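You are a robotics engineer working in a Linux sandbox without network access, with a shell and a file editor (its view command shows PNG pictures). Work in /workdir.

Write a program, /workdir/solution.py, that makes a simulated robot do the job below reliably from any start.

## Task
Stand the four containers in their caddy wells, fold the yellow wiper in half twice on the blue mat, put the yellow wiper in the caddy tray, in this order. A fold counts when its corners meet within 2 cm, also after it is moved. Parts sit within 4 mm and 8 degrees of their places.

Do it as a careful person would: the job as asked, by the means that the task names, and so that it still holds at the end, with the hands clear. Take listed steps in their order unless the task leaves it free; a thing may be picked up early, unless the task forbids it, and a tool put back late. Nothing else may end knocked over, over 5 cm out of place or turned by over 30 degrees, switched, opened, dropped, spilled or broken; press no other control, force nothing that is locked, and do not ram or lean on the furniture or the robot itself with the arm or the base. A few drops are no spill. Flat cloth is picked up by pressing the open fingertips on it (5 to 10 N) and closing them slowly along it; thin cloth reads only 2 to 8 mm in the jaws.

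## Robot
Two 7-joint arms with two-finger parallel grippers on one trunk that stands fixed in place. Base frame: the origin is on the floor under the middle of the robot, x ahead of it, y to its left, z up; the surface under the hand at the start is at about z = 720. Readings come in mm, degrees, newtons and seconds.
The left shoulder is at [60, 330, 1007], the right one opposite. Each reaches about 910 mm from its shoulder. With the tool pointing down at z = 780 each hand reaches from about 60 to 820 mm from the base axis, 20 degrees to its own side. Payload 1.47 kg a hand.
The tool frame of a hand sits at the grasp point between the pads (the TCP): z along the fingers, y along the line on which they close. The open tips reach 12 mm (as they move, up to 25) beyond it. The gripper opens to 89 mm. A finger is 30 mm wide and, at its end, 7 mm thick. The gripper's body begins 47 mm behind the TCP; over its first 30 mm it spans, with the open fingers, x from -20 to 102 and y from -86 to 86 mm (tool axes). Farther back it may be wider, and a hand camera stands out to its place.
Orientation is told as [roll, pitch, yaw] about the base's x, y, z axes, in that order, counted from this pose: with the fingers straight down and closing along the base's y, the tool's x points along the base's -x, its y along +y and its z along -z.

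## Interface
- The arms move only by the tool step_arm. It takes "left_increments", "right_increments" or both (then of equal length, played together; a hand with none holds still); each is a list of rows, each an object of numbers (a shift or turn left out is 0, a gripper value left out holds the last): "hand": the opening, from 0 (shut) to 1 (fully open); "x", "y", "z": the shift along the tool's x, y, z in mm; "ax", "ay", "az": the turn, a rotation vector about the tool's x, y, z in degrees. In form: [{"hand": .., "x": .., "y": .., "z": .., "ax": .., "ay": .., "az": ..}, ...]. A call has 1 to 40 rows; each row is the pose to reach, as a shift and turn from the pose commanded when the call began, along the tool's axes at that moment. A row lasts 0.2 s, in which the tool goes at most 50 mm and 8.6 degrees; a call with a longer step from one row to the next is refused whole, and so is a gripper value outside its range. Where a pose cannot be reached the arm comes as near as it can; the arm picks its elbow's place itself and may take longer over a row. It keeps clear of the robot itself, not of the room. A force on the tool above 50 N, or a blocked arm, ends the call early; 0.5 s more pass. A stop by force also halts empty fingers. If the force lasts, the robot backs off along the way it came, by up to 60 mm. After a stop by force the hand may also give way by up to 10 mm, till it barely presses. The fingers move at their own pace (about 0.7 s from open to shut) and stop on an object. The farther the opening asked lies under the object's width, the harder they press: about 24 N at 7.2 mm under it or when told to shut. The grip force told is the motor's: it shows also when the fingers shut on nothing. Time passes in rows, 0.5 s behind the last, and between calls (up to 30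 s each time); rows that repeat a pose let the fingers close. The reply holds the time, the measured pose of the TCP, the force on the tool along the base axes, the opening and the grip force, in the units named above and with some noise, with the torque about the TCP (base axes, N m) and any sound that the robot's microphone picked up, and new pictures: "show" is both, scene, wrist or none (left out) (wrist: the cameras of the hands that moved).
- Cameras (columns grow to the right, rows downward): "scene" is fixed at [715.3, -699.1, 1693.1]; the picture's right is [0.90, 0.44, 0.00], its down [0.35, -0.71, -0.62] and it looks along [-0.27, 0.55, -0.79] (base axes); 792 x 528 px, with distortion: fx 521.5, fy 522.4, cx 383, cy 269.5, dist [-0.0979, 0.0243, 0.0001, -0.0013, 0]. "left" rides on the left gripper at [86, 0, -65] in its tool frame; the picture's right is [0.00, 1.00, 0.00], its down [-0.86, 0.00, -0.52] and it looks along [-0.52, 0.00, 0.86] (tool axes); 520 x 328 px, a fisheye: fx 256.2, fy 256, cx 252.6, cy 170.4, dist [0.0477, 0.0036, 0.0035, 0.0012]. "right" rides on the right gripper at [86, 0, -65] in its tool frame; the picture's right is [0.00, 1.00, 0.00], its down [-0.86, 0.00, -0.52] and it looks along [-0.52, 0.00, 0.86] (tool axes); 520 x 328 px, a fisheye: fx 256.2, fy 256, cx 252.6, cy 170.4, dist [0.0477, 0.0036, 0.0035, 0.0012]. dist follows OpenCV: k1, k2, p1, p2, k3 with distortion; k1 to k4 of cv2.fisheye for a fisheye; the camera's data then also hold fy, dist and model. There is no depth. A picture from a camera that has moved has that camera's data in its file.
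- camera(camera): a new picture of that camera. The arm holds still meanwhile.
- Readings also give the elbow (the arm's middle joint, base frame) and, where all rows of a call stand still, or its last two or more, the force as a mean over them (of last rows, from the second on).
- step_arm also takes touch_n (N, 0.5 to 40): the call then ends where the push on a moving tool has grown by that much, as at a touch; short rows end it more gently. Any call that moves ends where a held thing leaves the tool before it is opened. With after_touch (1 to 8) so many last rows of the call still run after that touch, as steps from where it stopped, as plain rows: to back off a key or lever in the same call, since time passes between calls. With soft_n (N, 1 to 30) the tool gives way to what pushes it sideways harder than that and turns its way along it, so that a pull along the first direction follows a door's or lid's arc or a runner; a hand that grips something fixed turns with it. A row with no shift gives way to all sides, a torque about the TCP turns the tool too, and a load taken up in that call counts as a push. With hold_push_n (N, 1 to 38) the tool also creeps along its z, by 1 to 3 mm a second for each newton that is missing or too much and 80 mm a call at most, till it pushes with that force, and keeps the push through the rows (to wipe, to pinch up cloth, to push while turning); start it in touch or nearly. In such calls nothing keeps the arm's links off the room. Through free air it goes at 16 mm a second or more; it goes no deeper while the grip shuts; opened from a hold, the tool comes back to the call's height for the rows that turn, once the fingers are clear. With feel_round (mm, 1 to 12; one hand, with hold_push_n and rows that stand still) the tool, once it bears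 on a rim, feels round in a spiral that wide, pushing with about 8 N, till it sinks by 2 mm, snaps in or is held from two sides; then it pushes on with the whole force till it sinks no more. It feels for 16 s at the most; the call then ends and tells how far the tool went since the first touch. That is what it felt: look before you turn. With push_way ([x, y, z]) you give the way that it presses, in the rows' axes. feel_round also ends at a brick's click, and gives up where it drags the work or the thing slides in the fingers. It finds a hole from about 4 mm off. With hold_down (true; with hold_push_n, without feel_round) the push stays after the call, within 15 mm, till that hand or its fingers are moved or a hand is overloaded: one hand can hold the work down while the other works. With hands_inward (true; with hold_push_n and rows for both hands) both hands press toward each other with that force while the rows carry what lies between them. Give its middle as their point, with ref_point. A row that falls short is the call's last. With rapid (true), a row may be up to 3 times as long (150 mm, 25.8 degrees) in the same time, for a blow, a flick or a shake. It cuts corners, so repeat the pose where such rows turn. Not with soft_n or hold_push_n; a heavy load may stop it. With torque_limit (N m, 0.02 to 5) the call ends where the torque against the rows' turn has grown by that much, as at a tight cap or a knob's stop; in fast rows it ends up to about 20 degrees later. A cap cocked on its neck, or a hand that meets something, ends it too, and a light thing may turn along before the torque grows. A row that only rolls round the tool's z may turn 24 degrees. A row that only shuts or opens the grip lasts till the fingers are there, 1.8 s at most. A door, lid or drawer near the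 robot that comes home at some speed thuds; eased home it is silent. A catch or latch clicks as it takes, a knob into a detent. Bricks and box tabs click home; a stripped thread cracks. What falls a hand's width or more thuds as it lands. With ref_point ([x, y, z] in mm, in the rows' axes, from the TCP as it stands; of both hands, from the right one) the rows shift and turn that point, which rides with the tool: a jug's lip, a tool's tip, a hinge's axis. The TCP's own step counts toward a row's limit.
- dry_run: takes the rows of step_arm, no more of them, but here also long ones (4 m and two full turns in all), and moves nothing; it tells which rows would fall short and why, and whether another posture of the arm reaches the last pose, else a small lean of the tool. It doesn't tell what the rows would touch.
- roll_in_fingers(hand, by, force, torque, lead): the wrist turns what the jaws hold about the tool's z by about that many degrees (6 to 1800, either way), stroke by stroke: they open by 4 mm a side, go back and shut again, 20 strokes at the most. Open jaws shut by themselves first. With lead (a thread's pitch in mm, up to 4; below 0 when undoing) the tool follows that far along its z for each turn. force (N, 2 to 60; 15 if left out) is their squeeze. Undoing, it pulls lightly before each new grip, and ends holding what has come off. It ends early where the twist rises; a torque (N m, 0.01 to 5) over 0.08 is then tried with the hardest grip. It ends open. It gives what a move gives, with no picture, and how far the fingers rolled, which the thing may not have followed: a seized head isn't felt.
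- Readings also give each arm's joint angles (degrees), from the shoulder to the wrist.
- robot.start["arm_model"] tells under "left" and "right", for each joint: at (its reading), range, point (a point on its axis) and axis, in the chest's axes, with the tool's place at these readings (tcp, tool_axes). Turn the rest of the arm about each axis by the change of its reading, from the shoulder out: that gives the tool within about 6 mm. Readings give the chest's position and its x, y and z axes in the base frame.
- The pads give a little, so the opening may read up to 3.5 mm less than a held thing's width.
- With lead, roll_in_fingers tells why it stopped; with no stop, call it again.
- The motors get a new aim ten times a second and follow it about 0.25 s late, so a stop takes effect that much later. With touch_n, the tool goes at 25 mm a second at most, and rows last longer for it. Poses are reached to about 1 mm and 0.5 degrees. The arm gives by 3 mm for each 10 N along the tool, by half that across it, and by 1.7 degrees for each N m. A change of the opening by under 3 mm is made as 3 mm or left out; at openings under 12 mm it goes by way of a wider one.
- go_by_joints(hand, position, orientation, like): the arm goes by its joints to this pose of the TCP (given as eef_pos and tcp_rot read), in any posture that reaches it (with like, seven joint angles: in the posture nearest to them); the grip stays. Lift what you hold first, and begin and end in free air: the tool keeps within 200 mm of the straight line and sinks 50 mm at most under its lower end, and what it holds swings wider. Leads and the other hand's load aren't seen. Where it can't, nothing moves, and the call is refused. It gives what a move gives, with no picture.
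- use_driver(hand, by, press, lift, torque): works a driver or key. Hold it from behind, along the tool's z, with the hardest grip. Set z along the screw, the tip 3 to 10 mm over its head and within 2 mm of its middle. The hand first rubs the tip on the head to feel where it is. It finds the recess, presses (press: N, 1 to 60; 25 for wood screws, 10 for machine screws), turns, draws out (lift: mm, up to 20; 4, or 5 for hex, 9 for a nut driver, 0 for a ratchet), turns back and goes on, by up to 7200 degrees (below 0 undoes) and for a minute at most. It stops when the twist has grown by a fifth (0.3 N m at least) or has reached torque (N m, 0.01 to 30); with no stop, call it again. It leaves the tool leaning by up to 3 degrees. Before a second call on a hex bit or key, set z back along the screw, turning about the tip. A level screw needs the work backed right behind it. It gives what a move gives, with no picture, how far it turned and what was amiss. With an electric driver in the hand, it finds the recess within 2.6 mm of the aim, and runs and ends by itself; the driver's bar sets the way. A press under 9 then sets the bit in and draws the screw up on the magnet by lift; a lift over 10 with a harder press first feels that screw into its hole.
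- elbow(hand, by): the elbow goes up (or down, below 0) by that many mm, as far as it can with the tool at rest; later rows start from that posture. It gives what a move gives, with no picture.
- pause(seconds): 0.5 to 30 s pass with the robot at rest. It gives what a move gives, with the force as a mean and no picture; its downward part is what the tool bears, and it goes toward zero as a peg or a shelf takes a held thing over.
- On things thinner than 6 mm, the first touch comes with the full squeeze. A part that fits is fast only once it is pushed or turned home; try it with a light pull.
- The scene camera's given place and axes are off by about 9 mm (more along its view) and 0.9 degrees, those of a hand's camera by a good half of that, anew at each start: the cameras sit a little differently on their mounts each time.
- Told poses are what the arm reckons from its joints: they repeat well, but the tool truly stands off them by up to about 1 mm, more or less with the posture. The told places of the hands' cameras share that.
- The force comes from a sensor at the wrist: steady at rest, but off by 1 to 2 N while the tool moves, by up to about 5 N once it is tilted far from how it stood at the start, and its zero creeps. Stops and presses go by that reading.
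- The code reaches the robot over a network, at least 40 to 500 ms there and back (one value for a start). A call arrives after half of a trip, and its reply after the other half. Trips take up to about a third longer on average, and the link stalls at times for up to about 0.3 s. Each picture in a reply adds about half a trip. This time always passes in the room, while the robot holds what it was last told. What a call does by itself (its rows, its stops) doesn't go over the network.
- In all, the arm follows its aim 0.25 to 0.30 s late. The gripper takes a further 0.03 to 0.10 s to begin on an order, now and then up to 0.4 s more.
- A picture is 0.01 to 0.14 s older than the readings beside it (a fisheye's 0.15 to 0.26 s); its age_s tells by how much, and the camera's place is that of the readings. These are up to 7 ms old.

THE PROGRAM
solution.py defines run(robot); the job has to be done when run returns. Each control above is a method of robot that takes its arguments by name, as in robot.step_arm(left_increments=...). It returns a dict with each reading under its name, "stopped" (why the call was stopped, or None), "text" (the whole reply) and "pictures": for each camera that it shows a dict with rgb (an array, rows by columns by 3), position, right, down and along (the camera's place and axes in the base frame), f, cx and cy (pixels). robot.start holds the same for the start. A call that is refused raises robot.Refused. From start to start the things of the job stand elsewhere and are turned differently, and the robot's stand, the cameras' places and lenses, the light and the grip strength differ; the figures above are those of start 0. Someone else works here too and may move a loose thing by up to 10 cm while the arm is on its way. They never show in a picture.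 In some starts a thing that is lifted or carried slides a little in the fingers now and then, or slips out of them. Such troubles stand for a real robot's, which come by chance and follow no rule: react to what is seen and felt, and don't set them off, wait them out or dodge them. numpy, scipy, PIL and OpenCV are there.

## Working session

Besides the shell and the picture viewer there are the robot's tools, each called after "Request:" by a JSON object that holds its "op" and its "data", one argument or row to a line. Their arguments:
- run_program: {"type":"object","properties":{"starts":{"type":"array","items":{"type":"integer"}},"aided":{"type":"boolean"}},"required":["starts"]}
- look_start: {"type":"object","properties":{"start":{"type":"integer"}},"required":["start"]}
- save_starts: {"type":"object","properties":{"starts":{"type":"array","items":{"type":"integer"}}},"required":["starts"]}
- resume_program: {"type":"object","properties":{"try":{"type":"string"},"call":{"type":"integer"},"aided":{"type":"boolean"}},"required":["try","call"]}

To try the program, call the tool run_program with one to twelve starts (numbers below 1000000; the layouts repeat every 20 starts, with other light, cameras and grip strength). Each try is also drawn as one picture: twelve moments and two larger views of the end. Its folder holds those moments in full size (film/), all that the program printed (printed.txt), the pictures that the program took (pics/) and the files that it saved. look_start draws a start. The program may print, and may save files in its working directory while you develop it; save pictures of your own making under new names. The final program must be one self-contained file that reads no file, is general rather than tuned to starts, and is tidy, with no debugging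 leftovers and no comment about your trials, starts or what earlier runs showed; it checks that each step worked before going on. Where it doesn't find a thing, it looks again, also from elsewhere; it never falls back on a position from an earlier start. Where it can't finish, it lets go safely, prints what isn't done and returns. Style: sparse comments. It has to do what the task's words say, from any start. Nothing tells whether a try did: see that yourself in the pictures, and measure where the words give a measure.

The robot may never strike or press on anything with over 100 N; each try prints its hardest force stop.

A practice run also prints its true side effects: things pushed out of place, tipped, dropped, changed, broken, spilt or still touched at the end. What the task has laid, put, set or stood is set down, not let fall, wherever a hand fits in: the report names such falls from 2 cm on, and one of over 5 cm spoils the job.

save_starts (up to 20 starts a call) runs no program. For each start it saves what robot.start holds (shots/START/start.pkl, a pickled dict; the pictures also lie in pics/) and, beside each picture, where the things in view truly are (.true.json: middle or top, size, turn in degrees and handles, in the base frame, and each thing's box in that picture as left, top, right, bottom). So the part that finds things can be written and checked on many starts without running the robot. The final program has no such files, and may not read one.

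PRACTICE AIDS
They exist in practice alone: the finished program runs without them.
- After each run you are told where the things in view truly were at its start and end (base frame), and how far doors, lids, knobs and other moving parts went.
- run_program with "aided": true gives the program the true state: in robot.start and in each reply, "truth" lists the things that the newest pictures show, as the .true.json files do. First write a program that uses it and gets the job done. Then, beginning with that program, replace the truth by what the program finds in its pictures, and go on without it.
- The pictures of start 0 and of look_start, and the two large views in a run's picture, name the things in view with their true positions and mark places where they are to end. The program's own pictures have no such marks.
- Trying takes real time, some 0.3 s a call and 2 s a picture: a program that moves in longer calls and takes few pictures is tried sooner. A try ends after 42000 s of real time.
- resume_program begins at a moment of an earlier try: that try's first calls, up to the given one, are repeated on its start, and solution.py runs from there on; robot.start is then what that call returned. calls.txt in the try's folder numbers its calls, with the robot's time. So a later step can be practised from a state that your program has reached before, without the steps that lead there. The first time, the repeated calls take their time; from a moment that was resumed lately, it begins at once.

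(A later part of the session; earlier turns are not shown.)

```bash
cd /workdir; sed -n 1,300p src/p4_cloth.py
```

```text
# ---------------------------------------------------------------- the wiper

PINCH_OPENING = 44.0
HANG_HEIGHT = 312.0
SPREAD_ROUNDS, FOLD_TRIES = 12, 6

# The fingertips of both hands, on a line that runs from the right to the left one. `left` and `right` are the yaws
# counted from that line, so that 0 and 180 have the cameras face each other; `lean` tips the fingers across the line
# and `splay` toward each other.
Pair = namedtuple("Pair", "x y line gap height left right lean splay", defaults=(0.0, 0.0))

# A place to take the wiper: `out` points away from the cloth, `belief` is how likely it is one of its own corners.
Hold = namedtuple("Hold", "tip out depth belief")


def pair_poses(pair):
    poses = {}
    for hand in HANDS:
        out = SIDE[hand] * heading(pair.line)
        upright = over_mat(pair[:2] + pair.gap / 2 * out, pair.height, pair.line + getattr(pair, hand))
        poses[hand] = tilted(upright, pair.lean * heading(pair.line - 90) - pair.splay * out)
    return poses


def pair_of(left, right):
    middle, across = (fingertips(left) + fingertips(right)) / 2, (fingertips(left) - fingertips(right))[:2]
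    line = wrap(bearing(across) - 90) + 90
    return Pair(*middle[:2], line, norm(across), middle[2] - MAT_Z, left.yaw - line, right.yaw - line)


def shifted(pair, ahead, **changes):
    """The pair, moved across its line."""
    x, y = np.array(pair[:2]) + ahead * heading(pair.line - 90)
    return pair._replace(x=x, y=y, **changes)


def splay_for(gap):
    return 0.3 * max(236 - gap, 0)


def hands_apart(poses):
    """Whether two upright hands, each taken as four discs, keep clear of each other and of the other arm."""
    for hand, other in itertools.permutations(HANDS):
        arm = np.linspace(SHOULDER[other][:2], poses[other][:2], 20)
        if norm(arm - poses[hand][:2]).min() < 0.6 * (arm_span(other, poses[other]) - 350):
            return False
    centres, radii = np.array([(0, 0), (-68, 0), (0, 62), (0, -62)]), np.array([60, 44, 30, 30])
    left, right = (pose[:2] + turned(centres, pose.yaw) for pose in poses.values())
    return (norm(left[:, None] - right) > radii[:, None] + radii).all()


class Wiper:
    """Looks at the wiper and handles it with one hand or both."""

    def __init__(self, bench):
        self.bench, self.arms = bench, bench.arms
        self.spot = bench.heap.mean(0) if len(bench.heap) else np.array([bench.middle, 0.0])
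        self.near_edge = bench.middle - MAT_DEPTH / 2
        bench.heap = np.zeros((0, 2))

    @property
    def lane(self):
        """The y at which the open wiper lies clear of the caddy."""
        return max(0.0, self.bench.obstacles()[:, 1].max() + 224)

    def look(self, hands=HANDS):
        """The wiper's outline, from over its middle."""
        elsewhere = [np.array([self.bench.middle - 30, y]) for y in (-250, 300, 30)]
        for attempt in range(7):
            options = [(h, view_pose(self.spot, 400 + 10 * attempt, yaw)) for h in hands for yaw in (180, 150, 210)]
            hand, pose = max(options, key=lambda o: min(reach_margin(*o), 40) - 0.1 * abs(o[1].yaw - 180) - SIDE[o[0]])
            self.make_room([OTHER[hand]], self.spot[1])
            view = self.bench.look_from({hand: within_reach(hand, pose)})[hand]
            try:
                outline = Outline(view, self.spot, self.near_edge, self.bench.ground(self.spot) + 2)
            except Trouble:
                if not elsewhere:
                    raise
                self.spot = elsewhere.pop()
                continue
            shift, self.spot = norm(outline.middle - self.spot), outline.middle
            show(outline)  #D
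            if shift < 90 and (outline.whole or attempt > 2):
                return outline
        raise Trouble("the wiper cannot be seen whole")

    def make_room(self, hands, y):
        """Take these hands well to their own sides of y."""
        aside = {h: self.arms.pose(h)._replace(x=400, y=y + 350 * SIDE[h], z=980, pitch=0, roll=0) for h in hands
                 if SIDE[h] * (self.arms.pose(h).y - y) < 330}
        self.arms.rise(aside, TRAVEL_Z)
        if aside:
            self.arms.move({h: p._replace(yaw=azimuth(h, p) + 180 + np.clip(wrist_turn(h, p), -110, 110))
                            for h, p in aside.items()}, speed=240)

    def held(self, hand):
        return 0.7 < self.arms.width(hand) < 16

    def can_touch(self, hand, pose, opening=PINCH_OPENING):
        bench = self.bench
        return (reachable(hand, pose, 8, 150) and pose.x > self.near_edge + 8
                and bench.clearance([pose], opening, bench.obstacles())[0] > 4)

    def can_take(self, pair):
        return all(self.can_touch(h, pose) for h, pose in pair_poses(pair).items())

    def reach_down(self, poses, opening, travel=TRAVEL_Z):
        """Bring the fingertips to poses just over the wiper, from above."""
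        arms = self.arms
        over = {h: p._replace(z=travel) for h, p in poses.items()}
        if len(poses) == 2:
            pair = pair_of(*over.values())
            over = pair_poses(pair._replace(gap=max(pair.gap, 250)))
        arms.rise(poses, travel)
        arms.raise_elbows()
        arms.go({h: within_reach(h, p) for h, p in over.items()}, opening=opening, speed=240)
        arms.raise_elbows()
        arms.go({h: p._replace(z=p.z + 45) for h, p in poses.items()})
        arms.go(poses, speed=90)

    def press(self, hands, push):
        """Close the fingers slowly, pressing them down with this force."""
        arms, options = self.arms, {"hold_push_n": push} if push else {}
        for _ in range(3):
            start = max(arms.width(h) for h in hands)
            ramp = np.r_[[start] * 4, np.arange(start - 7, 13, -7), 0]
            if not arms.send({h: [{"hand": min(float(w) / JAW_SPAN, 1.0)} for w in ramp] for h in hands}, **options):
                break
        if min(arms.read(h, "gripper_force") for h in hands) < 12:
            arms.grip(hands, 0)
        note("  press", {h: (arms.width(h), float(arms.pose(h).z)) for h in hands})  #D

    def pinch(self, poses, opening=PINCH_OPENING, push=8):
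        self.reach_down(poses, opening)
        self.press(poses, push)
        if not all(self.held(h) for h in poses):
            raise Trouble("the fingers gathered no cloth")

    def draw(self, hand, poses, speed=80.0):
        """Move one hand through these poses, holding the wiper."""
        for pose in poses:
            self.arms.go({hand: within_reach(hand, pose)}, speed=speed)
            if not self.held(hand):
                raise Trouble("the wiper slipped out")

    def pair(self):
        return pair_of(*(self.arms.pose(h) for h in HANDS))

    def sweep(self, pairs, speed=110.0, hands=HANDS):
        """Move the hands through these places, holding the wiper."""
        tracks = {h: [] for h in hands}
        for a, b in zip(np.array(pairs), np.array(pairs[1:])):
            way = Pair(*(b - a))
            turn = max(abs(way.line + way.left), abs(way.line + way.right), abs(way.line)) + norm(way[-2:])
            steps = int(np.ceil(max(norm([way.x, way.y, way.gap, way.height]) / (0.2 * speed), turn / 6, 1)))
            for share in np.linspace(0, 1, steps + 1)[1:]:
                for hand in hands:
                    tracks[hand].append(within_reach(hand, pair_poses(Pair(*(a + (b - a) * share)))[hand]))
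        self.spot = np.array(pairs[-1][:2])
        if self.arms.play(tracks) or not all(self.held(h) for h in hands):
            raise Trouble("the wiper slipped out")
        if any(norm(self.arms.read(h, "eef_pos") - tracks[h][-1][:3]) > 14 for h in hands):
            raise Trouble("the hands fell short")

    def over_the_edge(self, hang, low):
        """The way down in front of the bench and back over its edge, which wipes out hems and pleats."""
        back = hang._replace(x=self.near_edge - 45, line=90, lean=-22)
        return [back, back._replace(height=low), shifted(back, 150, height=min(low, 70))]

    def release(self, hands, opening=22.0):
        self.arms.grip(hands, opening)
        self.arms.rise(hands, TRAVEL_Z)

    def let_go(self):
        """Draw whatever is still held down onto the mat and open the hands."""
        arms = self.arms
        holding = [h for h in HANDS if self.held(h) and arms.pose(h).z > 790]
        free = [h for h in HANDS if h not in holding]
        if free:
            self.release(free, PINCH_OPENING)
        if holding:
            poses = {h: arms.pose(h) for h in holding}
            middle = np.mean([fingertips(p) for p in poses.values()], 0)
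            shift = np.array([min(self.bench.middle, 560), self.lane + 60]) - middle[:2]
            shift = shift * min(1, (middle[2] - MAT_Z) / max(norm(shift), 1))
            self.make_room(free, middle[1] + shift[1] / 2)
            arms.move({h: within_reach(h, Pose(*(p[:2] + shift), 765, *p[3:])) for h, p in poses.items()}, speed=110)
            self.spot = middle[:2] + shift / 2
            self.release(holding, PINCH_OPENING)
        arms.park(HANDS)


class Spreading:
    """Lays the wiper out hand over hand.

    Hung from one corner and any other place and then drawn onto the mat, it trails a neighbouring corner.
    The hand at the first corner keeps its hold while the other one takes that second corner.
    """

    def __init__(self, wiper):
        self.wiper, self.arms, self.bench = wiper, wiper.arms, wiper.bench
        self.chance = np.random.default_rng(0)
        self.holding = {}
        self.misses = 0

    @staticmethod
    def holds(outline):
        """The tips of the outline, and places along it that are no corner."""
        points = outline.points
        found = [Hold(c.tip, bearing(-c.legs.sum(0)), 18, c.quality + 0.4 * (c.tip[0] < points[:, 0].min() + 25))
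                 for c in outline.corners()]
        normals = bearing((np.roll(points, -20, 0) - np.roll(points, 20, 0)).T) - 90
        return found + [Hold(p, out, 24, 0.0) for p, out in zip(points[::30], normals[::30])
                        if outline.at(outline.depth, [p - 24 * heading(out)])[0] > 17]

    def grips(self, hand, hold):
        """The poses in which this hand can take a hold, with its camera over the cloth."""
        spot = hold.tip - (hold.depth + 6 * self.misses) * heading(hold.out)
        poses = (wound(hand, over_mat(spot, 8, hold.out + turn)) for turn in (0, 20, -20, 40, -40))
        return (pose for pose in poses if self.wiper.can_touch(hand, pose))

    def first_grip(self, outline, near):
        """A grip on a side of the wiper, some way from this point."""
        holds = sorted(self.holds(outline), key=lambda hold: (hold.belief > 0, abs(norm(hold.tip - near) - 80)))
        return next(((hand, 0.0, pose) for hold in holds for hand in HANDS[::1 if hold.tip[1] > 0 else -1]
                     for pose in self.grips(hand, hold)), None)

    def next_grip(self, outline, anchor):
        """The free hand's grip on what is most likely the corner next to the one that is held."""
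        hand, held = OTHER[anchor], self.arms.pose(anchor)

        def worth(hold):
            distance = norm(hold.tip - held[:2])
            return hold.belief - max(distance - 340, 0) / 80 - max(250 - distance, 0) / 300 + 0.04 * self.chance.normal()

        for hold in sorted(self.holds(outline), key=worth, reverse=True):
            for pose in self.grips(hand, hold):
                span = np.subtract(pose[:2], held[:2])
                if norm(span) > 145 and SIDE[hand] * span[1] > 0 and hands_apart({hand: pose, anchor: held}):
                    note("  HOLD", hand, hold.tip, hold.out, float(hold.belief), "span", norm(span), "true", nearest_true(hold.tip))  #D
                    return hand, hold.belief, pose
        return None

    def take(self, grip):
        """Tells whether the fingers have gathered cloth."""
        if grip is None or self.misses > 2:
            raise Trouble("the wiper cannot be taken where it lies")
        hand, belief, pose = grip
        if not self.holding:
            self.arms.park([OTHER[hand]])
        self.wiper.reach_down({hand: pose}, PINCH_OPENING, 840 if self.holding else TRAVEL_Z)
        self.wiper.press([hand], 7)
        if not self.wiper.held(hand):
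            self.misses += 1
            self.wiper.release([hand], PINCH_OPENING)
            return False
        self.misses = 0
        self.holding = {hand: belief, **{h: 0.5 * earlier for h, earlier in self.holding.items()}}
        return True

    def stretch(self, pair):
        """Draw the hands apart till the cloth between them is taut."""
        def pull():
            return (self.arms.read("right", "force") - self.arms.read("left", "force"))[:2] @ heading(pair.line) / 2
        slack = pull()
        while pull() - slack < 0.9 and pair.gap < 385:
            wider = pair._replace(gap=pair.gap + (6 if 245 < pair.gap < 285 else 10))
            self.wiper.sweep([pair, wider], 60)
            pair = wider
        note("  stretch", pair.gap, pull(), slack)  #D
        return pair._replace(gap=pair.gap - 7)

    def hang(self):
        """Lift the wiper so that it hangs free, and taut where both hands hold it."""
        wiper = self.wiper
        hang = Pair(wiper.near_edge / 2 + 280, wiper.lane + 80, 90, 260, HANG_HEIGHT, 0, 180)
        newest = next(iter(self.holding))
        if len(self.holding) == 1:
            wiper.draw(newest, [self.arms.pose(newest)._replace(z=MAT_Z + 400), pair_poses(hang)[newest]], 150)
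            return hang
        take = wiper.pair()
        gap, inward = take.gap - 15, getattr(hang, newest)
        high = take._replace(x=np.clip(take.x, 400, 560), height=190, gap=gap, splay=splay_for(gap))
        hang = hang._replace(gap=gap, splay=high.splay, **{newest: np.clip(getattr(take, newest), inward - 40, inward + 40)})
        wiper.sweep([take, take._replace(height=50, splay=high.splay), high, hang], 130)
        return self.stretch(hang)

    def lay(self, hang, anchor):
        """Draw the hanging wiper over the bench's edge onto the mat."""
        wiper = self.wiper
        right = wiper.lane + (55 if anchor == "right" else max(140 - hang.gap, -85))
        start = hang._replace(y=right + hang.gap / 2, splay=splay_for(hang.gap))
        end = start._replace(x=min(wiper.near_edge + 325, 725 - np.clip(hang.gap - 280, 0, 70)), height=20)
        self.arms.raise_elbows(self.holding)
        wiper.sweep([hang, *wiper.over_the_edge(start, 120), end], hands=self.holding)
        wiper.spot = np.array(shifted(end, -135)[:2])
        return end
```

```bash
cd /workdir; sed -n 300,577p src/p4_cloth.py; cat dev/dbg.py
```

```text
    def put_down(self, hand, end):
        """Let go of a hold, brushing it outward so that it comes to lie flat."""
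        self.arms.grip([hand], 11 + self.arms.width(hand))
        clear = pair_poses(shifted(end, 24, gap=end.gap + 48, height=12))[hand]
        self.arms.move({hand: within_reach(hand, clear)}, speed=40)
        self.wiper.release([hand], 34)
        del self.holding[hand]

    def draw_aside(self, anchor):
        """Swing the trailing end toward the free hand, and leave the cloth slack."""
        side, tip = SIDE[anchor], fingertips(self.arms.pose(anchor))[:2]
        out, slack = (over_mat(tip + shift, 20, 180 - 125 * side) for shift in ((-15, 170 * side), (-27, 153 * side)))
        self.wiper.draw(anchor, [out, tilted(slack, (0, -22 * (anchor == "left")))])

    def look_beside(self, anchor):
        wiper, hand = self.wiper, OTHER[anchor]
        spot = np.array([max(wiper.near_edge + 160, 420), self.arms.pose(anchor).y - 240 * SIDE[anchor]])
        self.arms.raise_elbows()
        view = self.bench.look_from({hand: within_reach(hand, view_pose(spot, 400, 180))})[hand]
        outline = Outline(view, spot, wiper.near_edge)
        show(outline)  #D
        return outline

    @staticmethod
    def crossing(outline, length):
        """The pair at both sides of the wiper, this far from its near edge; None unless that edge lies whole."""
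        tips = sorted((c.tip for c in outline.corners() if c.quality > 0.4), key=lambda tip: tip[0])[:2]
        if len(tips) < 2 or abs(norm(tips[0] - tips[1]) - CLOTH + 3) > 10:
            return None
        ends = []
        for tip, way in zip(sorted(tips, key=lambda tip: -tip[1]), (-1, 1)):
            side = np.roll(outline.points, -norm(outline.points - tip).argmin(), 0)[::way]
            ends.append(side[np.argmax(norm(side - tip) > length - 1)])
        left, right = ends
        return Pair(*(left + right) / 2, bearing(left - right), norm(left - right) - 28, 8, 180, 180)

    def midline(self, outline):
        """The pair at both ends of the middle line, if the wiper lies flat to well beyond it."""
        take, beyond = (self.crossing(outline, length) for length in (CLOTH / 2, 205))
        if take: note("  midline?", self.crossing(outline, 1).gap + 28, take.gap + 28, beyond.gap + 28, np.array(take))  #D
        flat = take and all(CLOTH - short < pair.gap + 28 < CLOTH + 8 for pair, short in ((take, 18), (beyond, 23)))
        return take if flat and self.wiper.can_take(take) else None

    def hemline(self, outline):
        take = self.crossing(outline, CLOTH / 8)
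        return take if take and take.gap > 235 and self.wiper.can_take(take) else None

    def turn_over(self, take):
        """Lift the wiper along its near edge, so that it hangs without pleats, and lay it out from there."""
        wiper = self.wiper
        wiper.pinch(pair_poses(take))
        self.holding = dict.fromkeys(HANDS, 1.0)
        hang = take._replace(x=take.x + 40, line=90, gap=CLOTH - 30, height=275)
        wiper.sweep([wiper.pair(), take._replace(gap=hang.gap, height=50), hang])
        peek("turn hang")  #D
        self.lay(hang, "left")
        self.holding = {}
        wiper.release(HANDS, 34)

    def hand_over(self):
        """Lay the wiper out from the new hold, and keep only the better hold unless a whole edge has come to lie."""
        hang, anchor = self.hang(), max(self.holding, key=self.holding.get)
        peek("hang")  #D
        end = self.lay(hang, anchor)
        if len(self.holding) == 2:
            self.put_down(OTHER[anchor], end)
            if 215 < end.gap < 300 and self.hemline(self.look_beside(anchor)):
                self.put_down(anchor, end)
        if self.holding:
            self.draw_aside(anchor)

    def round(self, near):
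        """Take a new hold and lay the wiper out again, unless it is ready to be folded."""
        if self.holding:
            anchor, = self.holding
            grip = self.next_grip(self.look_beside(anchor), anchor)
        else:
            outline = self.wiper.look()
            if take := self.midline(outline):
                return take
            if take := self.hemline(outline):
                return self.turn_over(take)
            grip = self.first_grip(outline, self.chance.choice(outline.points) if near is None else near)
        if self.take(grip):
            self.hand_over()
        return None

    def run(self, near):
        """Spread the wiper, beginning near a point if one is given; gives the pair that takes it for the first fold."""
        self.holding, self.misses = {}, 0
        for count in range(SPREAD_ROUNDS):
            note("ROUND", count, "t", self.arms.state["t"], self.holding); time_up(self.arms.state["t"] + (0 if count else 150))  #D
            try:
                if take := self.round(None if count else near):
                    return take
            except Trouble as trouble:
                note("TROUBLE", str(trouble), self.arms.state["t"]); dump(self.arms)  #D
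                print(f"Taking the wiper anew, since {trouble}.")
                self.holding, self.misses = {}, 0
                self.wiper.let_go()
        raise Trouble("the wiper does not lie flat")


class Folding:
    """Folds the wiper in half by lifting it at both ends of the fold line and laying the halves down together."""

    def __init__(self, wiper):
        self.wiper, self.arms = wiper, wiper.arms

    def first(self, take):
        """Leaves a strip that points away from the robot, with the fold on its right."""
        wiper = self.wiper
        wiper.pinch(pair_poses(take))
        hang = take._replace(height=158, gap=CLOTH - 30)
        wiper.sweep([wiper.pair(), hang], 80)
        peek("fold hang")  #D
        radius, pivot = 228, max(wiper.lane - 20, wiper.near_edge - 320)
        high, low, _ = wiper.over_the_edge(hang._replace(y=pivot + radius), 55)
        arc = [Pair(*((low.x, pivot) + radius * heading(line)), line, *low[3:]) for line in np.linspace(90, 12, 14)]
        end = shifted(arc[-1], 50, height=12, lean=-25)
        wiper.sweep([hang, high, low], 120)
        wiper.sweep([*arc, end], 90)
        wiper.release(HANDS)
        wiper.spot = np.array(shifted(end, -62)[:2])

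    def second(self):
        """Leaves a packet with the new fold on its far side. A wide pinch takes both layers and lets neither turn."""
        wiper = self.wiper
        outline = wiper.look()
        middle, turn, size = outline.rectangle()
        flaw = np.abs((np.abs(turned(outline.points - middle, -turn)) - size / 2).max(1)).max()
        take = Pair(*middle, turn + 90, 0, 1, 0, 180)
        spans("strip flaw %.1f" % flaw, turn, None, False)  #D
        opening = variant()  #D
        if np.any(np.abs(size - [CLOTH, CLOTH / 2 - 2]) > 8) or flaw > 9:
            raise Trouble("the first fold is uneven")
        wiper.make_room(["right"], middle[1])
        wiper.pinch({"left": pair_poses(take)["left"]}, opening, 7)
        wiper.bench.look("left"); spans("pinched v%d" % _D["n"], turn, middle, False)  #D
        hang = take._replace(height=150)
        high, low, _ = wiper.over_the_edge(hang._replace(y=wiper.lane + 30), 55)
        laid = [shifted(low, ahead, height=13, lean=-30) for ahead in (130, 260)]
        wiper.make_room(["right"], high.y)
        wiper.sweep([take, hang, high, low, shifted(low, 70), *laid], 80, ["left"])
        wiper.release(["left"])
        wiper.spot = np.array(shifted(laid[-1], -50)[:2])


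class Packet:
    """The twice folded wiper. Its diagonal runs from the closed corner to the tip, where the four loose ones lie."""

    def __init__(self, wiper):
        self.wiper, self.arms, self.bench = wiper, wiper.arms, wiper.bench
        self.diagonal = 135.0
        self.outline = self.tip = None

    def is_square(self):
        self.outline = self.wiper.look()
        _, turn, size = self.outline.rectangle()
        self.diagonal += wrap(turn + 45 - self.diagonal, 90)
        self.tip = self.outline.tips(self.diagonal).mean(0)
        note("  PACKET size", size, "diagonal", self.diagonal, "true", stack3(self))  #D
        return np.all(np.abs(size - CLOTH / 2) < 22)

    def at_tip(self, depth, height):
        return over_mat(self.tip - depth * heading(self.diagonal), height, self.diagonal)

    def measure(self, hand):
        """How far the corners are fanned out, seen from above, and how far one stands up, seen from low down."""
        bench, out, ground = self.bench, heading(self.diagonal), self.bench.ground(self.tip) + 1
        self.wiper.make_room([OTHER[hand]], self.tip[1])
        above, low = (bench.look_from({hand: within_reach(hand, pose)}, rise=False)[hand]
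                      for pose in (view_pose(self.tip - 15 * out, 175, self.diagonal), self.at_tip(75, 42)))
        tips, cast = (Outline(view, self.tip, self.wiper.near_edge - 60, ground).tips(self.diagonal) for view in (above, low))
        self.tip = tips.mean(0)
        seen = (cast @ out).max()
        curl = (seen - (tips @ out).max()) * (low.origin[2] - ground) / (seen - low.origin[:2] @ out)
        if reachable(hand, view_pose(self.tip + 90 * out, 170, self.diagonal, 35)) and self.tip[0] > 310: bench.look_from({hand: view_pose(self.tip + 90 * out, 170, self.diagonal, 35)}, rise=False)  #D
        note("  MEASURE v%d fan" % _D["n"], norm(tips[0] - tips[1]), "curl", curl, "true", stack3(self))  #D
        return norm(tips[0] - tips[1]), curl

    def smooth(self):
        """Stroke corners that stand up down toward the tip."""
        for depth, height, speed in ((36, 50, 200), (36, 11, 90), (8, 8, 40)):
            self.arms.go({"left": self.at_tip(depth, height)._replace(yaw=self.diagonal + 90)}, speed=speed, opening=0)
        self.arms.send({"left": [{"z": 0.0}] * 8}, hold_push_n=1.8)
        self.arms.rise(["left"], 800)

    def tidy(self):
        """Bring the four corners together; tells whether they meet."""
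        fan, curl = self.measure("left")
        for limit in (12, 14):
            if np.hypot(fan, curl) < limit or fan > 16:
                break
            self.smooth()
            fan, curl = self.measure("left")
        return np.hypot(fan, curl) < 17

    def store(self):
        """Draw the wiper by its closed corner low over the rim into the tray; tells whether it lies there folded."""
        wiper, bench = self.wiper, self.bench
        spot = self.outline.tips(self.diagonal + 180).mean(0) + 13 * heading(self.diagonal)
        wiper.make_room(["left"], spot[1])
        wiper.pinch({"right": over_mat(spot, 6, self.diagonal)}, 70, 4)
        wiper.draw("right", [over_mat(spot, 30, self.diagonal)], 50)
        for goal in bench.caddy[:2] + turned([(-45, 190), (-40, -20), (-10, -58), (36, -72)], bench.caddy[2]):
            way, track = bearing(spot - goal), []
            spots = np.linspace(spot, goal, int(norm(goal - spot) / 14) + 2)
            for spot in spots[1:]:
                self.diagonal += np.degrees(norm(spots[1] - spots[0]) / 125) * np.sin(np.radians(way - self.diagonal))
                track.append(within_reach("right", tilted(over_mat(spot, 36, self.diagonal), (12, 0)), 180))
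            wiper.spot = spot + 85 * heading(self.diagonal)
            if self.arms.play({"right": track}) or not wiper.held("right"):
                raise Trouble("the wiper slipped out")
        wiper.draw("right", [track[-1]._replace(z=track[-1].z - 24)], 40)
        wiper.release(["right"], 40)
        return self.is_square() and bench.in_tray(self.outline.points, -4).all() and np.hypot(*self.measure("right")) < 19


def fold_and_store(bench):
    """Tells whether the wiper lies folded in the tray; a fold that has not come out is shaken open and made again."""
    wiper = Wiper(bench)
    spreading, folding, loose = Spreading(wiper), Folding(wiper), None
    for _ in range(FOLD_TRIES):
        try:
            take = spreading.run(loose)
            note("FLAT", wiper.arms.state["t"])  #D
            folding.first(take)
            folding.second()
            packet = Packet(wiper)
            if packet.is_square() and packet.tidy() and packet.is_square() and packet.store() and go_on():
                return True
            note("REDO", wiper.arms.state["t"])  #D
            loose = packet.tip
        except Trouble as trouble:
            note("TROUBLE", str(trouble), wiper.arms.state["t"]); dump(wiper.arms)  #D
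            print(f"Trying again, since {trouble}.")
            loose = None
            wiper.let_go()
    return False


# ---------------------------------------------------------------- the job

def do_job(bench, to_do):
    """Work off the steps in their order, striking each from the list once it is seen to be done."""
    for shift in (0, 70, -40, 130):
        try:
            bench.survey(shift)
            break
        except Trouble as trouble:
            print(f"Looking again, since {trouble}.")
    else:
        raise Trouble("the mat and the caddy were not found")
    containers = Containers(bench)
    containers.run()
    save_bench(bench); note("CLOTH", len(bench.seated), bench.arms.state["t"], bench.middle, bench.caddy)  #D
    for container in bench.seated:
        del to_do[container]
    if len(bench.seated) == len(CONTAINERS) and fold_and_store(bench):
        del to_do["wiper"]
        containers.confirm()
        to_do.update({c: f"the {c.name} has left its well" for c in CONTAINERS if c not in bench.seated})


def run(robot):
    bench = Bench(robot)
    to_do = {c: f"the {c.name} does not stand in its well" for c in CONTAINERS}
    to_do["wiper"] = "the wiper does not lie folded in the tray"
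    try:
        do_job(bench, to_do)
    except (Trouble, robot.Refused) as trouble:
        print(f"Giving up, since {trouble}.")
        Containers(bench).empty_hands()
    bench.arms.park(HANDS)
    note("RESULT", not to_do, bench.arms.state["t"])  #D
    print("Not done: " + "; ".join(to_do.values()) + "." if to_do else "Done.")


import pickle, time
np.set_printoptions(precision=1, suppress=True, linewidth=200)
_log = open("log.txt", "w")
_D = dict(n=0, truth={}, t0=time.time())
def note(*a):
    print(*[("%.2f" % x if isinstance(x, (float, np.floating)) else x) for x in a], file=_log, flush=True)
def keep(hand, reply, mount):
    _D["n"] += 1
    for t in reply.get("truth") or []:
        _D["truth"][t["name"]] = t
    pickle.dump((reply["pictures"][hand], mount, reply.get("truth")), open("v%03d_%s.pkl" % (_D["n"], hand), "wb"))
def off(c, spot):
    t = _D["truth"].get(c.name)
    return "v%d" % _D["n"], (np.round(spot - t["centre"][:2], 1).tolist() if t else None)
def corners_true():
    t = _D["truth"].get("yellow wiper")
    return np.array(t["own_corners"]) if t else None
def tell(tag):
    C = corners_true()
    if C is not None:
        note("  T", tag, str(C.astype(int).tolist()).replace(" ", ""), "d", str(np.r_[norm(C - np.roll(C, -1, 0)), norm(C[:2] - C[2:])].round().astype(int).tolist()).replace(" ", ""), _D["truth"]["yellow wiper"]["lies_open"])
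def peek(tag):
    if _D.get("aided"):
        r = _D["robot"].camera(camera="scene")
        for t in r.get("truth") or []:
            _D["truth"][t["name"]] = t
        tell(tag)
_look = Bench.look
def _look2(self, hand):
    _D["robot"], _D["aided"] = self.robot, "truth" in self.robot.start
    _D["view"] = _look(self, hand)
    return _D["view"]
Bench.look = _look2
def show(o):
    import sys; tag = sys._getframe(2).f_code.co_name; tag = sys._getframe(3).f_code.co_name if tag == 'look' else tag
    v = _D["view"]; c = o.middle; H = 225
    im = np.ascontiguousarray(v.sample(v.rgb, lift(plane_grid(c, H, 1.0), 722))[::-1, ::-1, ::-1]).astype(np.uint8)
    px = lambda p: (int(round(H - (p[1] - c[1]))), int(round(H - (p[0] - c[0]))))
    for k in o.corners():
        cv2.putText(im, "%d" % (k.quality * 100), px(k.tip - 16 * k.legs.sum(0) + [-5, 10]), 0, .5, (255, 255, 255), 1)
    C = corners_true()
    for i, p in enumerate(C if C is not None else []):
        cv2.circle(im, px(p), 2, (0, 0, 255), -1); cv2.putText(im, str(i), px(p + [3, -3, 0]), 0, .5, (0, 0, 255), 1)
    cv2.putText(im, "v%d %s (%d,%d)" % (_D["n"], tag, *c), (3, 16), 0, .55, (0, 255, 0), 2)
    cv2.imwrite("c%03d.png" % _D["n"], im)
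    tell("v%d %s" % (_D["n"], tag))
def save_bench(b):
    pickle.dump((b.mounts, b.middle, b.caddy, b.heap), open("bench.pkl", "wb"))
def load_bench(robot, path):
    b = Bench(robot)
    b.arms.state = robot.pause(seconds=0.5)
    b.mounts, b.middle, b.caddy, b.heap = pickle.load(open(path, "rb"))
    b.seated = set(CONTAINERS)
    _D["robot"], _D["aided"] = robot, "truth" in robot.start
    return b
def pairs_true(tag):
    C = corners_true()
    if C is not None:
        note("  P", tag, {"%d%d" % (i, j): (C[i] - C[j]).astype(int).tolist() for i in range(4) for j in range(i) if norm(C[i] - C[j]) < 70})
def dump(arms, tag=""):
    note("  DUMP", tag, arms.state["stopped"], [l for l in arms.state["text"].split("\n") if not l.startswith(("left_", "right_", "chest", "t:", "left joints", "right joints"))])
    for h in HANDS:
        note("    ", h, np.array(arms.pose(h)), arms.read(h, "joint angles"), arms.read(h, "elbow"), arms.width(h))
def pick_case(cases, first):
    import os
    case = cases[int(os.path.basename(os.getcwd())[:3]) - first]
    note("case", case)
    return case
def short(arms):
    for l in arms.state["text"].split("\n"):
        if "out of reach" in l or "left the tool" in l or "blocked" in l:
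            note("  SHORT", l.replace("out of reach, approached as far as the arm can", "")[:150], [np.round(arms.pose(h)).astype(int).tolist() for h in HANDS], "t", arms.state["t"])
def stack_true(p):
    C = corners_true()
    return None if C is None else (turned(C[:, :2] - p.tip, -p.diagonal).T.round().astype(int).tolist(), round(true_gap()))
def true_gap():
    C = corners_true()
    return norm(C[:, None] - C).max()
def closeups(p):
    if not p.bench.in_tray(p.middle, -60) and p.fan < 50 and np.all(np.abs(p.size - 148) < 28):
        for d in (-130, 0, 130):
            p.arms.move({"right": within_reach("right", view_pose(p.tip + d * heading(p.diagonal), 165, p.diagonal + 90))}, rest=2, speed=240)
            p.bench.look("right")
        note("  closeups", _D["n"] - 2)
def my_start():
    import os
    return int(os.getcwd().split("start")[-1])
def stack3(p):
    C = corners_true()
    if C is None: return None
    d = C - C.mean(0)
    return np.vstack([turned(d[:, :2], -p.diagonal).T, C[:, 2] - 720]).round().astype(int).tolist(), round(true_gap())
def nearest_true(tip):
    C = corners_true()
    if C is None: return None
    d = norm(C[:, :2] - tip)
    return int(d.argmin()), np.sort(d)[:2].round().tolist()
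def along_true(tip, turn):
    C = corners_true()
    return None if C is None else ((C[:, :2] - tip) @ heading(turn)).round().tolist()
def spans(tag, turn, centre=None, look=True):
    if not _D.get("aided"): return
    if look and tag != "strip":
        for t in _D["robot"].camera(camera="scene").get("truth") or []: _D["truth"][t["name"]] = t
    C = corners_true(); L = turned(C[:, :2] - (C[:, :2].mean(0) if centre is None else centre), -turn)
    note("  LOCAL", tag, str(np.c_[L, C[:, 2] - 720].round().astype(int).tolist()).replace(" ", ""))
def variant():
    _D["folds"] = _D.get("folds", 0) + 1
    v = VARIANTS[(_D["folds"] + my_start()) % len(VARIANTS)]
    note("VARIANT", v)
    return v
def go_on():
    note("PASSED", _D["folds"])
    return _D["folds"] >= FOLDS_WANTED
class TimeUp(Exception): pass
def time_up(t):
    if t > TIME_CAP: raise TimeUp()
FOLDS_WANTED, TIME_CAP, VARIANTS = 1, 1e9, [76]
```

```bash
cd /workdir; ls -lt dev | head -100; ls runs | awk -F_ '{print $1}' | uniq -c | awk '{printf "%s:%s ", $2, $1}'; df -h . | tail -1
```

```text
total 27640
-rw-r--r-- 1 agent agent    2438 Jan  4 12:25 m9.py
-rw-r--r-- 1 agent agent 2579013 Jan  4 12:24 m.png
-rw-r--r-- 1 agent agent    4897 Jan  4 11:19 mock.py
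-rw-r--r-- 1 agent agent     330 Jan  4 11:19 m2.py
-rw-r--r-- 1 agent agent    5668 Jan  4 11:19 dbg.py
-rw-r--r-- 1 agent agent    7177 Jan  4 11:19 edit127.py
drwxr-xr-x 2 agent agent    4096 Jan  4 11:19 src_123
-rw-r--r-- 1 agent agent     865 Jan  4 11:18 t7.py
-rw-r--r-- 1 agent agent     644 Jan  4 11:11 vb.py
-rw-r--r-- 1 agent agent     443 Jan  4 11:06 pick.py
-rw-r--r-- 1 agent agent     677 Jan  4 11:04 jw.py
-rw-r--r-- 1 agent agent    1488 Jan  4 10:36 sum.py
-rw-r--r-- 1 agent agent     473 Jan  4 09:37 edit.py
-rw-r--r-- 1 agent agent    2616 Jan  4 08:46 m8.py
drwxr-xr-x 2 agent agent    4096 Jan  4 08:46 src_116
-rw-r--r-- 1 agent agent   21235 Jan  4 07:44 edit116.py
drwxr-xr-x 2 agent agent    4096 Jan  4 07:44 src_115
-rw-r--r-- 1 agent agent     935 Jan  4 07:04 tr.py
-rw-r--r-- 1 agent agent    1151 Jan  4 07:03 tf.py
drwxr-xr-x 2 agent agent    4096 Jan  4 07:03 src_112
-rw-r--r-- 1 agent agent    3363 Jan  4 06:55 m7.py
-rw-r--r-- 1 agent agent    1161 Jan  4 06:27 cu.py
-rw-r--r-- 1 agent agent    1077 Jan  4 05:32 m5.py
-rw-r--r-- 1 agent agent     461 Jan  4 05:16 m6.py
-rw-r--r-- 1 agent agent   30498 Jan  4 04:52 p4_v2.py
-rw-r--r-- 1 agent agent     682 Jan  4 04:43 m4.py
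-rw-r--r-- 1 agent agent     533 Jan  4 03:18 sm.py
-rw-r--r-- 1 agent agent    1171 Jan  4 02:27 t6.py
-rw-r--r-- 1 agent agent     295 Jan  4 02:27 m3.py
-rw-r--r-- 1 agent agent   20300 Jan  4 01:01 p4_old.py
-rw-r--r-- 1 agent agent     669 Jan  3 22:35 vm.py
-rw-r--r-- 1 agent agent    1526 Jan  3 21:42 t5.py
-rw-r--r-- 1 agent agent     394 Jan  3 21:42 L.py
-rw-r--r-- 1 agent agent     844 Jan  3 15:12 zm.py
-rw-r--r-- 1 agent agent    1737 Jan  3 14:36 x2.py
-rw-r--r-- 1 agent agent    1312 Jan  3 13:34 x1.py
-rw-r--r-- 1 agent agent     853 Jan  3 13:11 t_sag.py
-rw-r--r-- 1 agent agent     737 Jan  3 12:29 cm.py
-rw-r--r-- 1 agent agent     155 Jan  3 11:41 m1.py
-rw-r--r-- 1 agent agent     858 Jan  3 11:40 t4.py
-rw-r--r-- 1 agent agent    1357 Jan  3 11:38 t3.py
-rw-r--r-- 1 agent agent    2036 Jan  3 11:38 t2.py
-rw-r--r-- 1 agent agent     976 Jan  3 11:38 t1.py
-rw-r--r-- 1 agent agent    1084 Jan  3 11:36 s1.py
-rw-r--r-- 1 agent agent     992 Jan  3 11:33 geo.py
-rw-r--r-- 1 agent agent    1496 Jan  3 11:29 e14.py
-rw-r--r-- 1 agent agent    1429 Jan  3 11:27 e13.py
-rw-r--r-- 1 agent agent    1345 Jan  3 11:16 e12.py
-rw-r--r-- 1 agent agent   10349 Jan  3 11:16 lib0.py
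-rw-r--r-- 1 agent agent    1364 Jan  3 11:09 e11.py
-rw-r--r-- 1 agent agent     866 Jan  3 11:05 e10.py
-rw-r--r-- 1 agent agent     952 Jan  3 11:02 e9.py
-rw-r--r-- 1 agent agent     757 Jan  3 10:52 e8.py
-rw-r--r-- 1 agent agent     508 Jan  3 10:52 pm.py
-rw-r--r-- 1 agent agent     999 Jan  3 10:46 e7.py
-rw-r--r-- 1 agent agent    1060 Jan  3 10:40 e6.py
-rw-r--r-- 1 agent agent    1967 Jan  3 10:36 e5.py
-rw-r--r-- 1 agent agent     703 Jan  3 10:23 e4.py
-rw-r--r-- 1 agent agent    1362 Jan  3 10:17 e3.py
-rw-r--r-- 1 agent agent    1645 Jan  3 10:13 e2.py
-rw-r--r-- 1 agent agent     751 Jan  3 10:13 mont.py
-rw-r--r-- 1 agent agent    1227 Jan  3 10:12 e1.py
-rw-r--r-- 1 agent agent 2496150 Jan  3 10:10 sheet_right_10.png
-rw-r--r-- 1 agent agent 2556301 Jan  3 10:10 sheet_right_0.png
-rw-r--r-- 1 agent agent 2879208 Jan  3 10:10 sheet_left_10.png
-rw-r--r-- 1 agent agent 2862604 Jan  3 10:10 sheet_left_0.png
-rw-r--r-- 1 agent agent 2864182 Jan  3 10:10 sheet_scene_16.png
-rw-r--r-- 1 agent agent 2980098 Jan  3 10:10 sheet_scene_12.png
-rw-r--r-- 1 agent agent 2764433 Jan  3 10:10 sheet_scene_8.png
-rw-r--r-- 1 agent agent 3003207 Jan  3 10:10 sheet_scene_4.png
-rw-r--r-- 1 agent agent 2960502 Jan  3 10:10 sheet_scene_0.png
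-rw-r--r-- 1 agent agent    1146 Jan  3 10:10 sheet.py
002:1 003:1 004:1 005:1 006:1 007:1 008:1 009:1 010:1 011:1 012:1 013:1 014:1 015:1 016:1 017:1 018:6 019:2 020:1 021:6 022:6 023:1 024:1 025:1 026:1 027:1 028:1 029:1 030:1 031:1 032:1 033:1 034:1 035:1 036:1 037:1 038:1 039:1 040:1 041:1 042:1 043:1 044:12 045:1 046:1 047:1 048:1 049:1 050:1 051:1 052:1 053:1 054:1 055:1 056:1 057:1 058:1 059:1 060:1 061:1 062:1 063:1 064:1 065:1 066:1 067:1 068:1 069:1 070:1 071:1 072:1 073:1 074:1 075:1 076:1 077:1 078:1 079:1 080:1 081:1 082:1 083:1 084:1 085:1 086:1 087:1 088:1 089:1 090:1 091:1 092:1 093:1 094:1 095:1 096:1 097:1 098:1 099:1 100:1 101:1 102:1 103:1 104:1 105:1 106:1 107:1 108:1 109:1 110:1 111:1 112:8 113:1 114:1 115:12 116:12 117:1 118:1 119:1 120:1 121:1 122:1 123:12 124:1 125:1 126:1 127:12 128:1 129:1 /dev/vda        252G  7.0G   75G   9% /
```

```bash
cd /workdir; cat dev/m9.py; cat dev/sum.py; cat dev/cm.py; python3 dev/cm.py 195 127_start11 127_start18 127_start12@7:
```

```text
CASES = [dict(two=1, os=(76, 64, 76, 64), probe=1), dict(two=0, os=(64, 76, 64, 84))]
FIRST = 128
def unpinch(arms, hands, o, push=7):
    arms.send({h: [{"hand": float(w) / JAW_SPAN} for w in np.r_[np.arange(14, o, 7), o, o]] for h in hands}, hold_push_n=push)
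    note("  unpinch", arms.state["stopped"], [(arms.pose(h).z, arms.read(h, "force")[2]) for h in hands])
def run(robot):
    k = pick_case(CASES, FIRST)
    b = load_bench(robot, BENCH % my_start())
    wiper = Wiper(b); arms = b.arms; H = list(HANDS) if k["two"] else ["left"]
    peek("start"); wiper.spot = corners_true()[:, :2].mean(0)
    middle, turn, size = wiper.look().rectangle()
    spans("strip", turn, middle, False)
    take = Pair(*(middle - 4 * k["two"] * heading(turn + 90)), turn + 90, 114 * k["two"], 3, 180 * k["two"], 0, splay=k["two"])
    poses = {h: pair_poses(take)[h] for h in H}
    if not k["two"]: wiper.make_room(["right"], middle[1])
    for n, o in enumerate(k["os"]):
        if n:
            unpinch(arms, H, min(k["os"][n - 1] + 6, 88)); spans("undone", turn, middle)
            arms.go({h: p._replace(z=760) for h, p in poses.items()}); arms.go({h: p._replace(z=760) for h, p in poses.items()}, opening=o); arms.go(poses, speed=90)
        else:
            wiper.reach_down(poses, o)
        wiper.press(H, k.get("push", 7))
        b.look("left"); spans("pinched %d" % o, turn, middle, False)
    hang = take._replace(height=150, splay=4 * k["two"])
    high, low, _ = wiper.over_the_edge(hang._replace(y=wiper.lane + 40), 55)
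    laid = [shifted(low, ahead, height=13, lean=-30) for ahead in (130, 260)]
    wiper.sweep([take, hang, high, low, shifted(low, 70), *laid], 80, H)
    spans("laid", 0, np.array(laid[-1][:2]))
    wiper.spot = np.array(shifted(laid[-1], -50)[:2])
    wiper.release(H)
    p = Packet(wiper); p.is_square()
    if k.get("probe"):
        wiper.make_room(["right"], p.tip[1])
        for n, (o, push) in enumerate(((36, 2), (44, 2), (36, 4), (44, 3.5), (36, 7))):
            pose = p.at_tip(45, 12)
            if n: arms.go({"left": pose._replace(z=770)}, opening=o); arms.go({"left": pose})
            else: wiper.reach_down({"left": pose}, o)
            wiper.press(["left"], push); note("probe", o, push); b.look("left"); note(stack3(p))
            arms.grip(["left"], 30); arms.rise(["left"], 770)
    note("wall", time.time() - _D["t0"], time.ctime())
BENCH = "/workdir/runs/116_start%d/bench.pkl"
import sys,glob,re
for d in sorted(glob.glob('/workdir/runs/%s_start*'%sys.argv[1]),key=lambda d:int(d.split('start')[-1])):
    s=d.split('start')[-1]
    if len(sys.argv)>2 and s not in sys.argv[2:]: continue
    L=open(d+'/log.txt').read().split('\n'); out='== %s:'%s; cloth=False
    for l in L:
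        w=l.split()
        if not w: continue
        if w[0]=='CLOTH': cloth=True; out+=' seated %s t%s near%d\n'%(w[1],w[2][:-3],float(w[3])-205)
        elif w[0]=='TROUBLE': out+=' !(%s)'%' '.join(w[1:])[:60].split('[')[0]
        elif w[0] in('CRASH','RESULT','REDO','PASSED'): out+=' '+l[:200]+('\n' if w[0]=='REDO' else '')
        elif w[0]=='SHORT': out+=' <%s>'%l[8:110]
        elif not cloth: continue
        elif w[0]=='ROUND': out+=' |'
        elif w[0]=='HOLD': m=re.search(r'(\S+) span .* true (.*)',l); t=re.findall(r'\d+',m[2]); out+=' %s q%s c%s'%(w[1][0],m[1][:3],'%s:%s'%tuple(t[:2]) if t else '')
        elif w[0]=='press': out+=' w'+','.join(re.findall(r'\(([\d.-]+),',l))
        elif w[0]=='stretch': out+=' g'+w[1][:-3]
        elif w[0]=='midline?': out+=' m'+'/'.join('%d'%float(x) for x in re.findall(r'[\d.]+',l)[:3])
        elif w[0]=='FLAT': out+=' FLAT t%s\n'%w[1][:-3]
        elif w[0] in('LOCAL','VARIANT'): out+=' '+' '.join(w[1:])
        elif w[0]=='PACKET': out+='\n  P'+l.split('size')[1].replace(' ','',0).replace(', ',',').replace('diagonal','d')
        elif w[0]=='MEASURE': out+='\n  M '+' '.join(w[1:]).replace(', ',',')
    print(out)
import sys,glob,cv2,numpy as np
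# cm.py size pattern [pattern..] : one row of cloth top views per run folder
S=int(sys.argv[1]); rows=[]
for pat in sys.argv[2:]:
    pat,_,sl=pat.partition('@')
    for d in sorted(glob.glob('/workdir/runs/'+pat+('' if 'start' in pat else '_*'))):
        f=sorted(glob.glob(d+'/c*.png'))
        if sl: f=eval('f['+sl+']')
        ims=[cv2.resize(cv2.imread(x),(S,S),interpolation=cv2.INTER_AREA) for x in f]
        n=1560//S
        for i in range(0,len(ims),n):
            r=np.hstack((ims[i:i+n]+[ims[0]*0]*n)[:n]); cv2.putText(r,d.split('start')[-1],(3,S-5),0,.5,(255,0,255),2); rows.append(r)
im=np.vstack(rows); w=np.flatnonzero(im.any((0,2))).max()+1
cv2.imwrite('/workdir/dev/m.png',im[:,:w])
```

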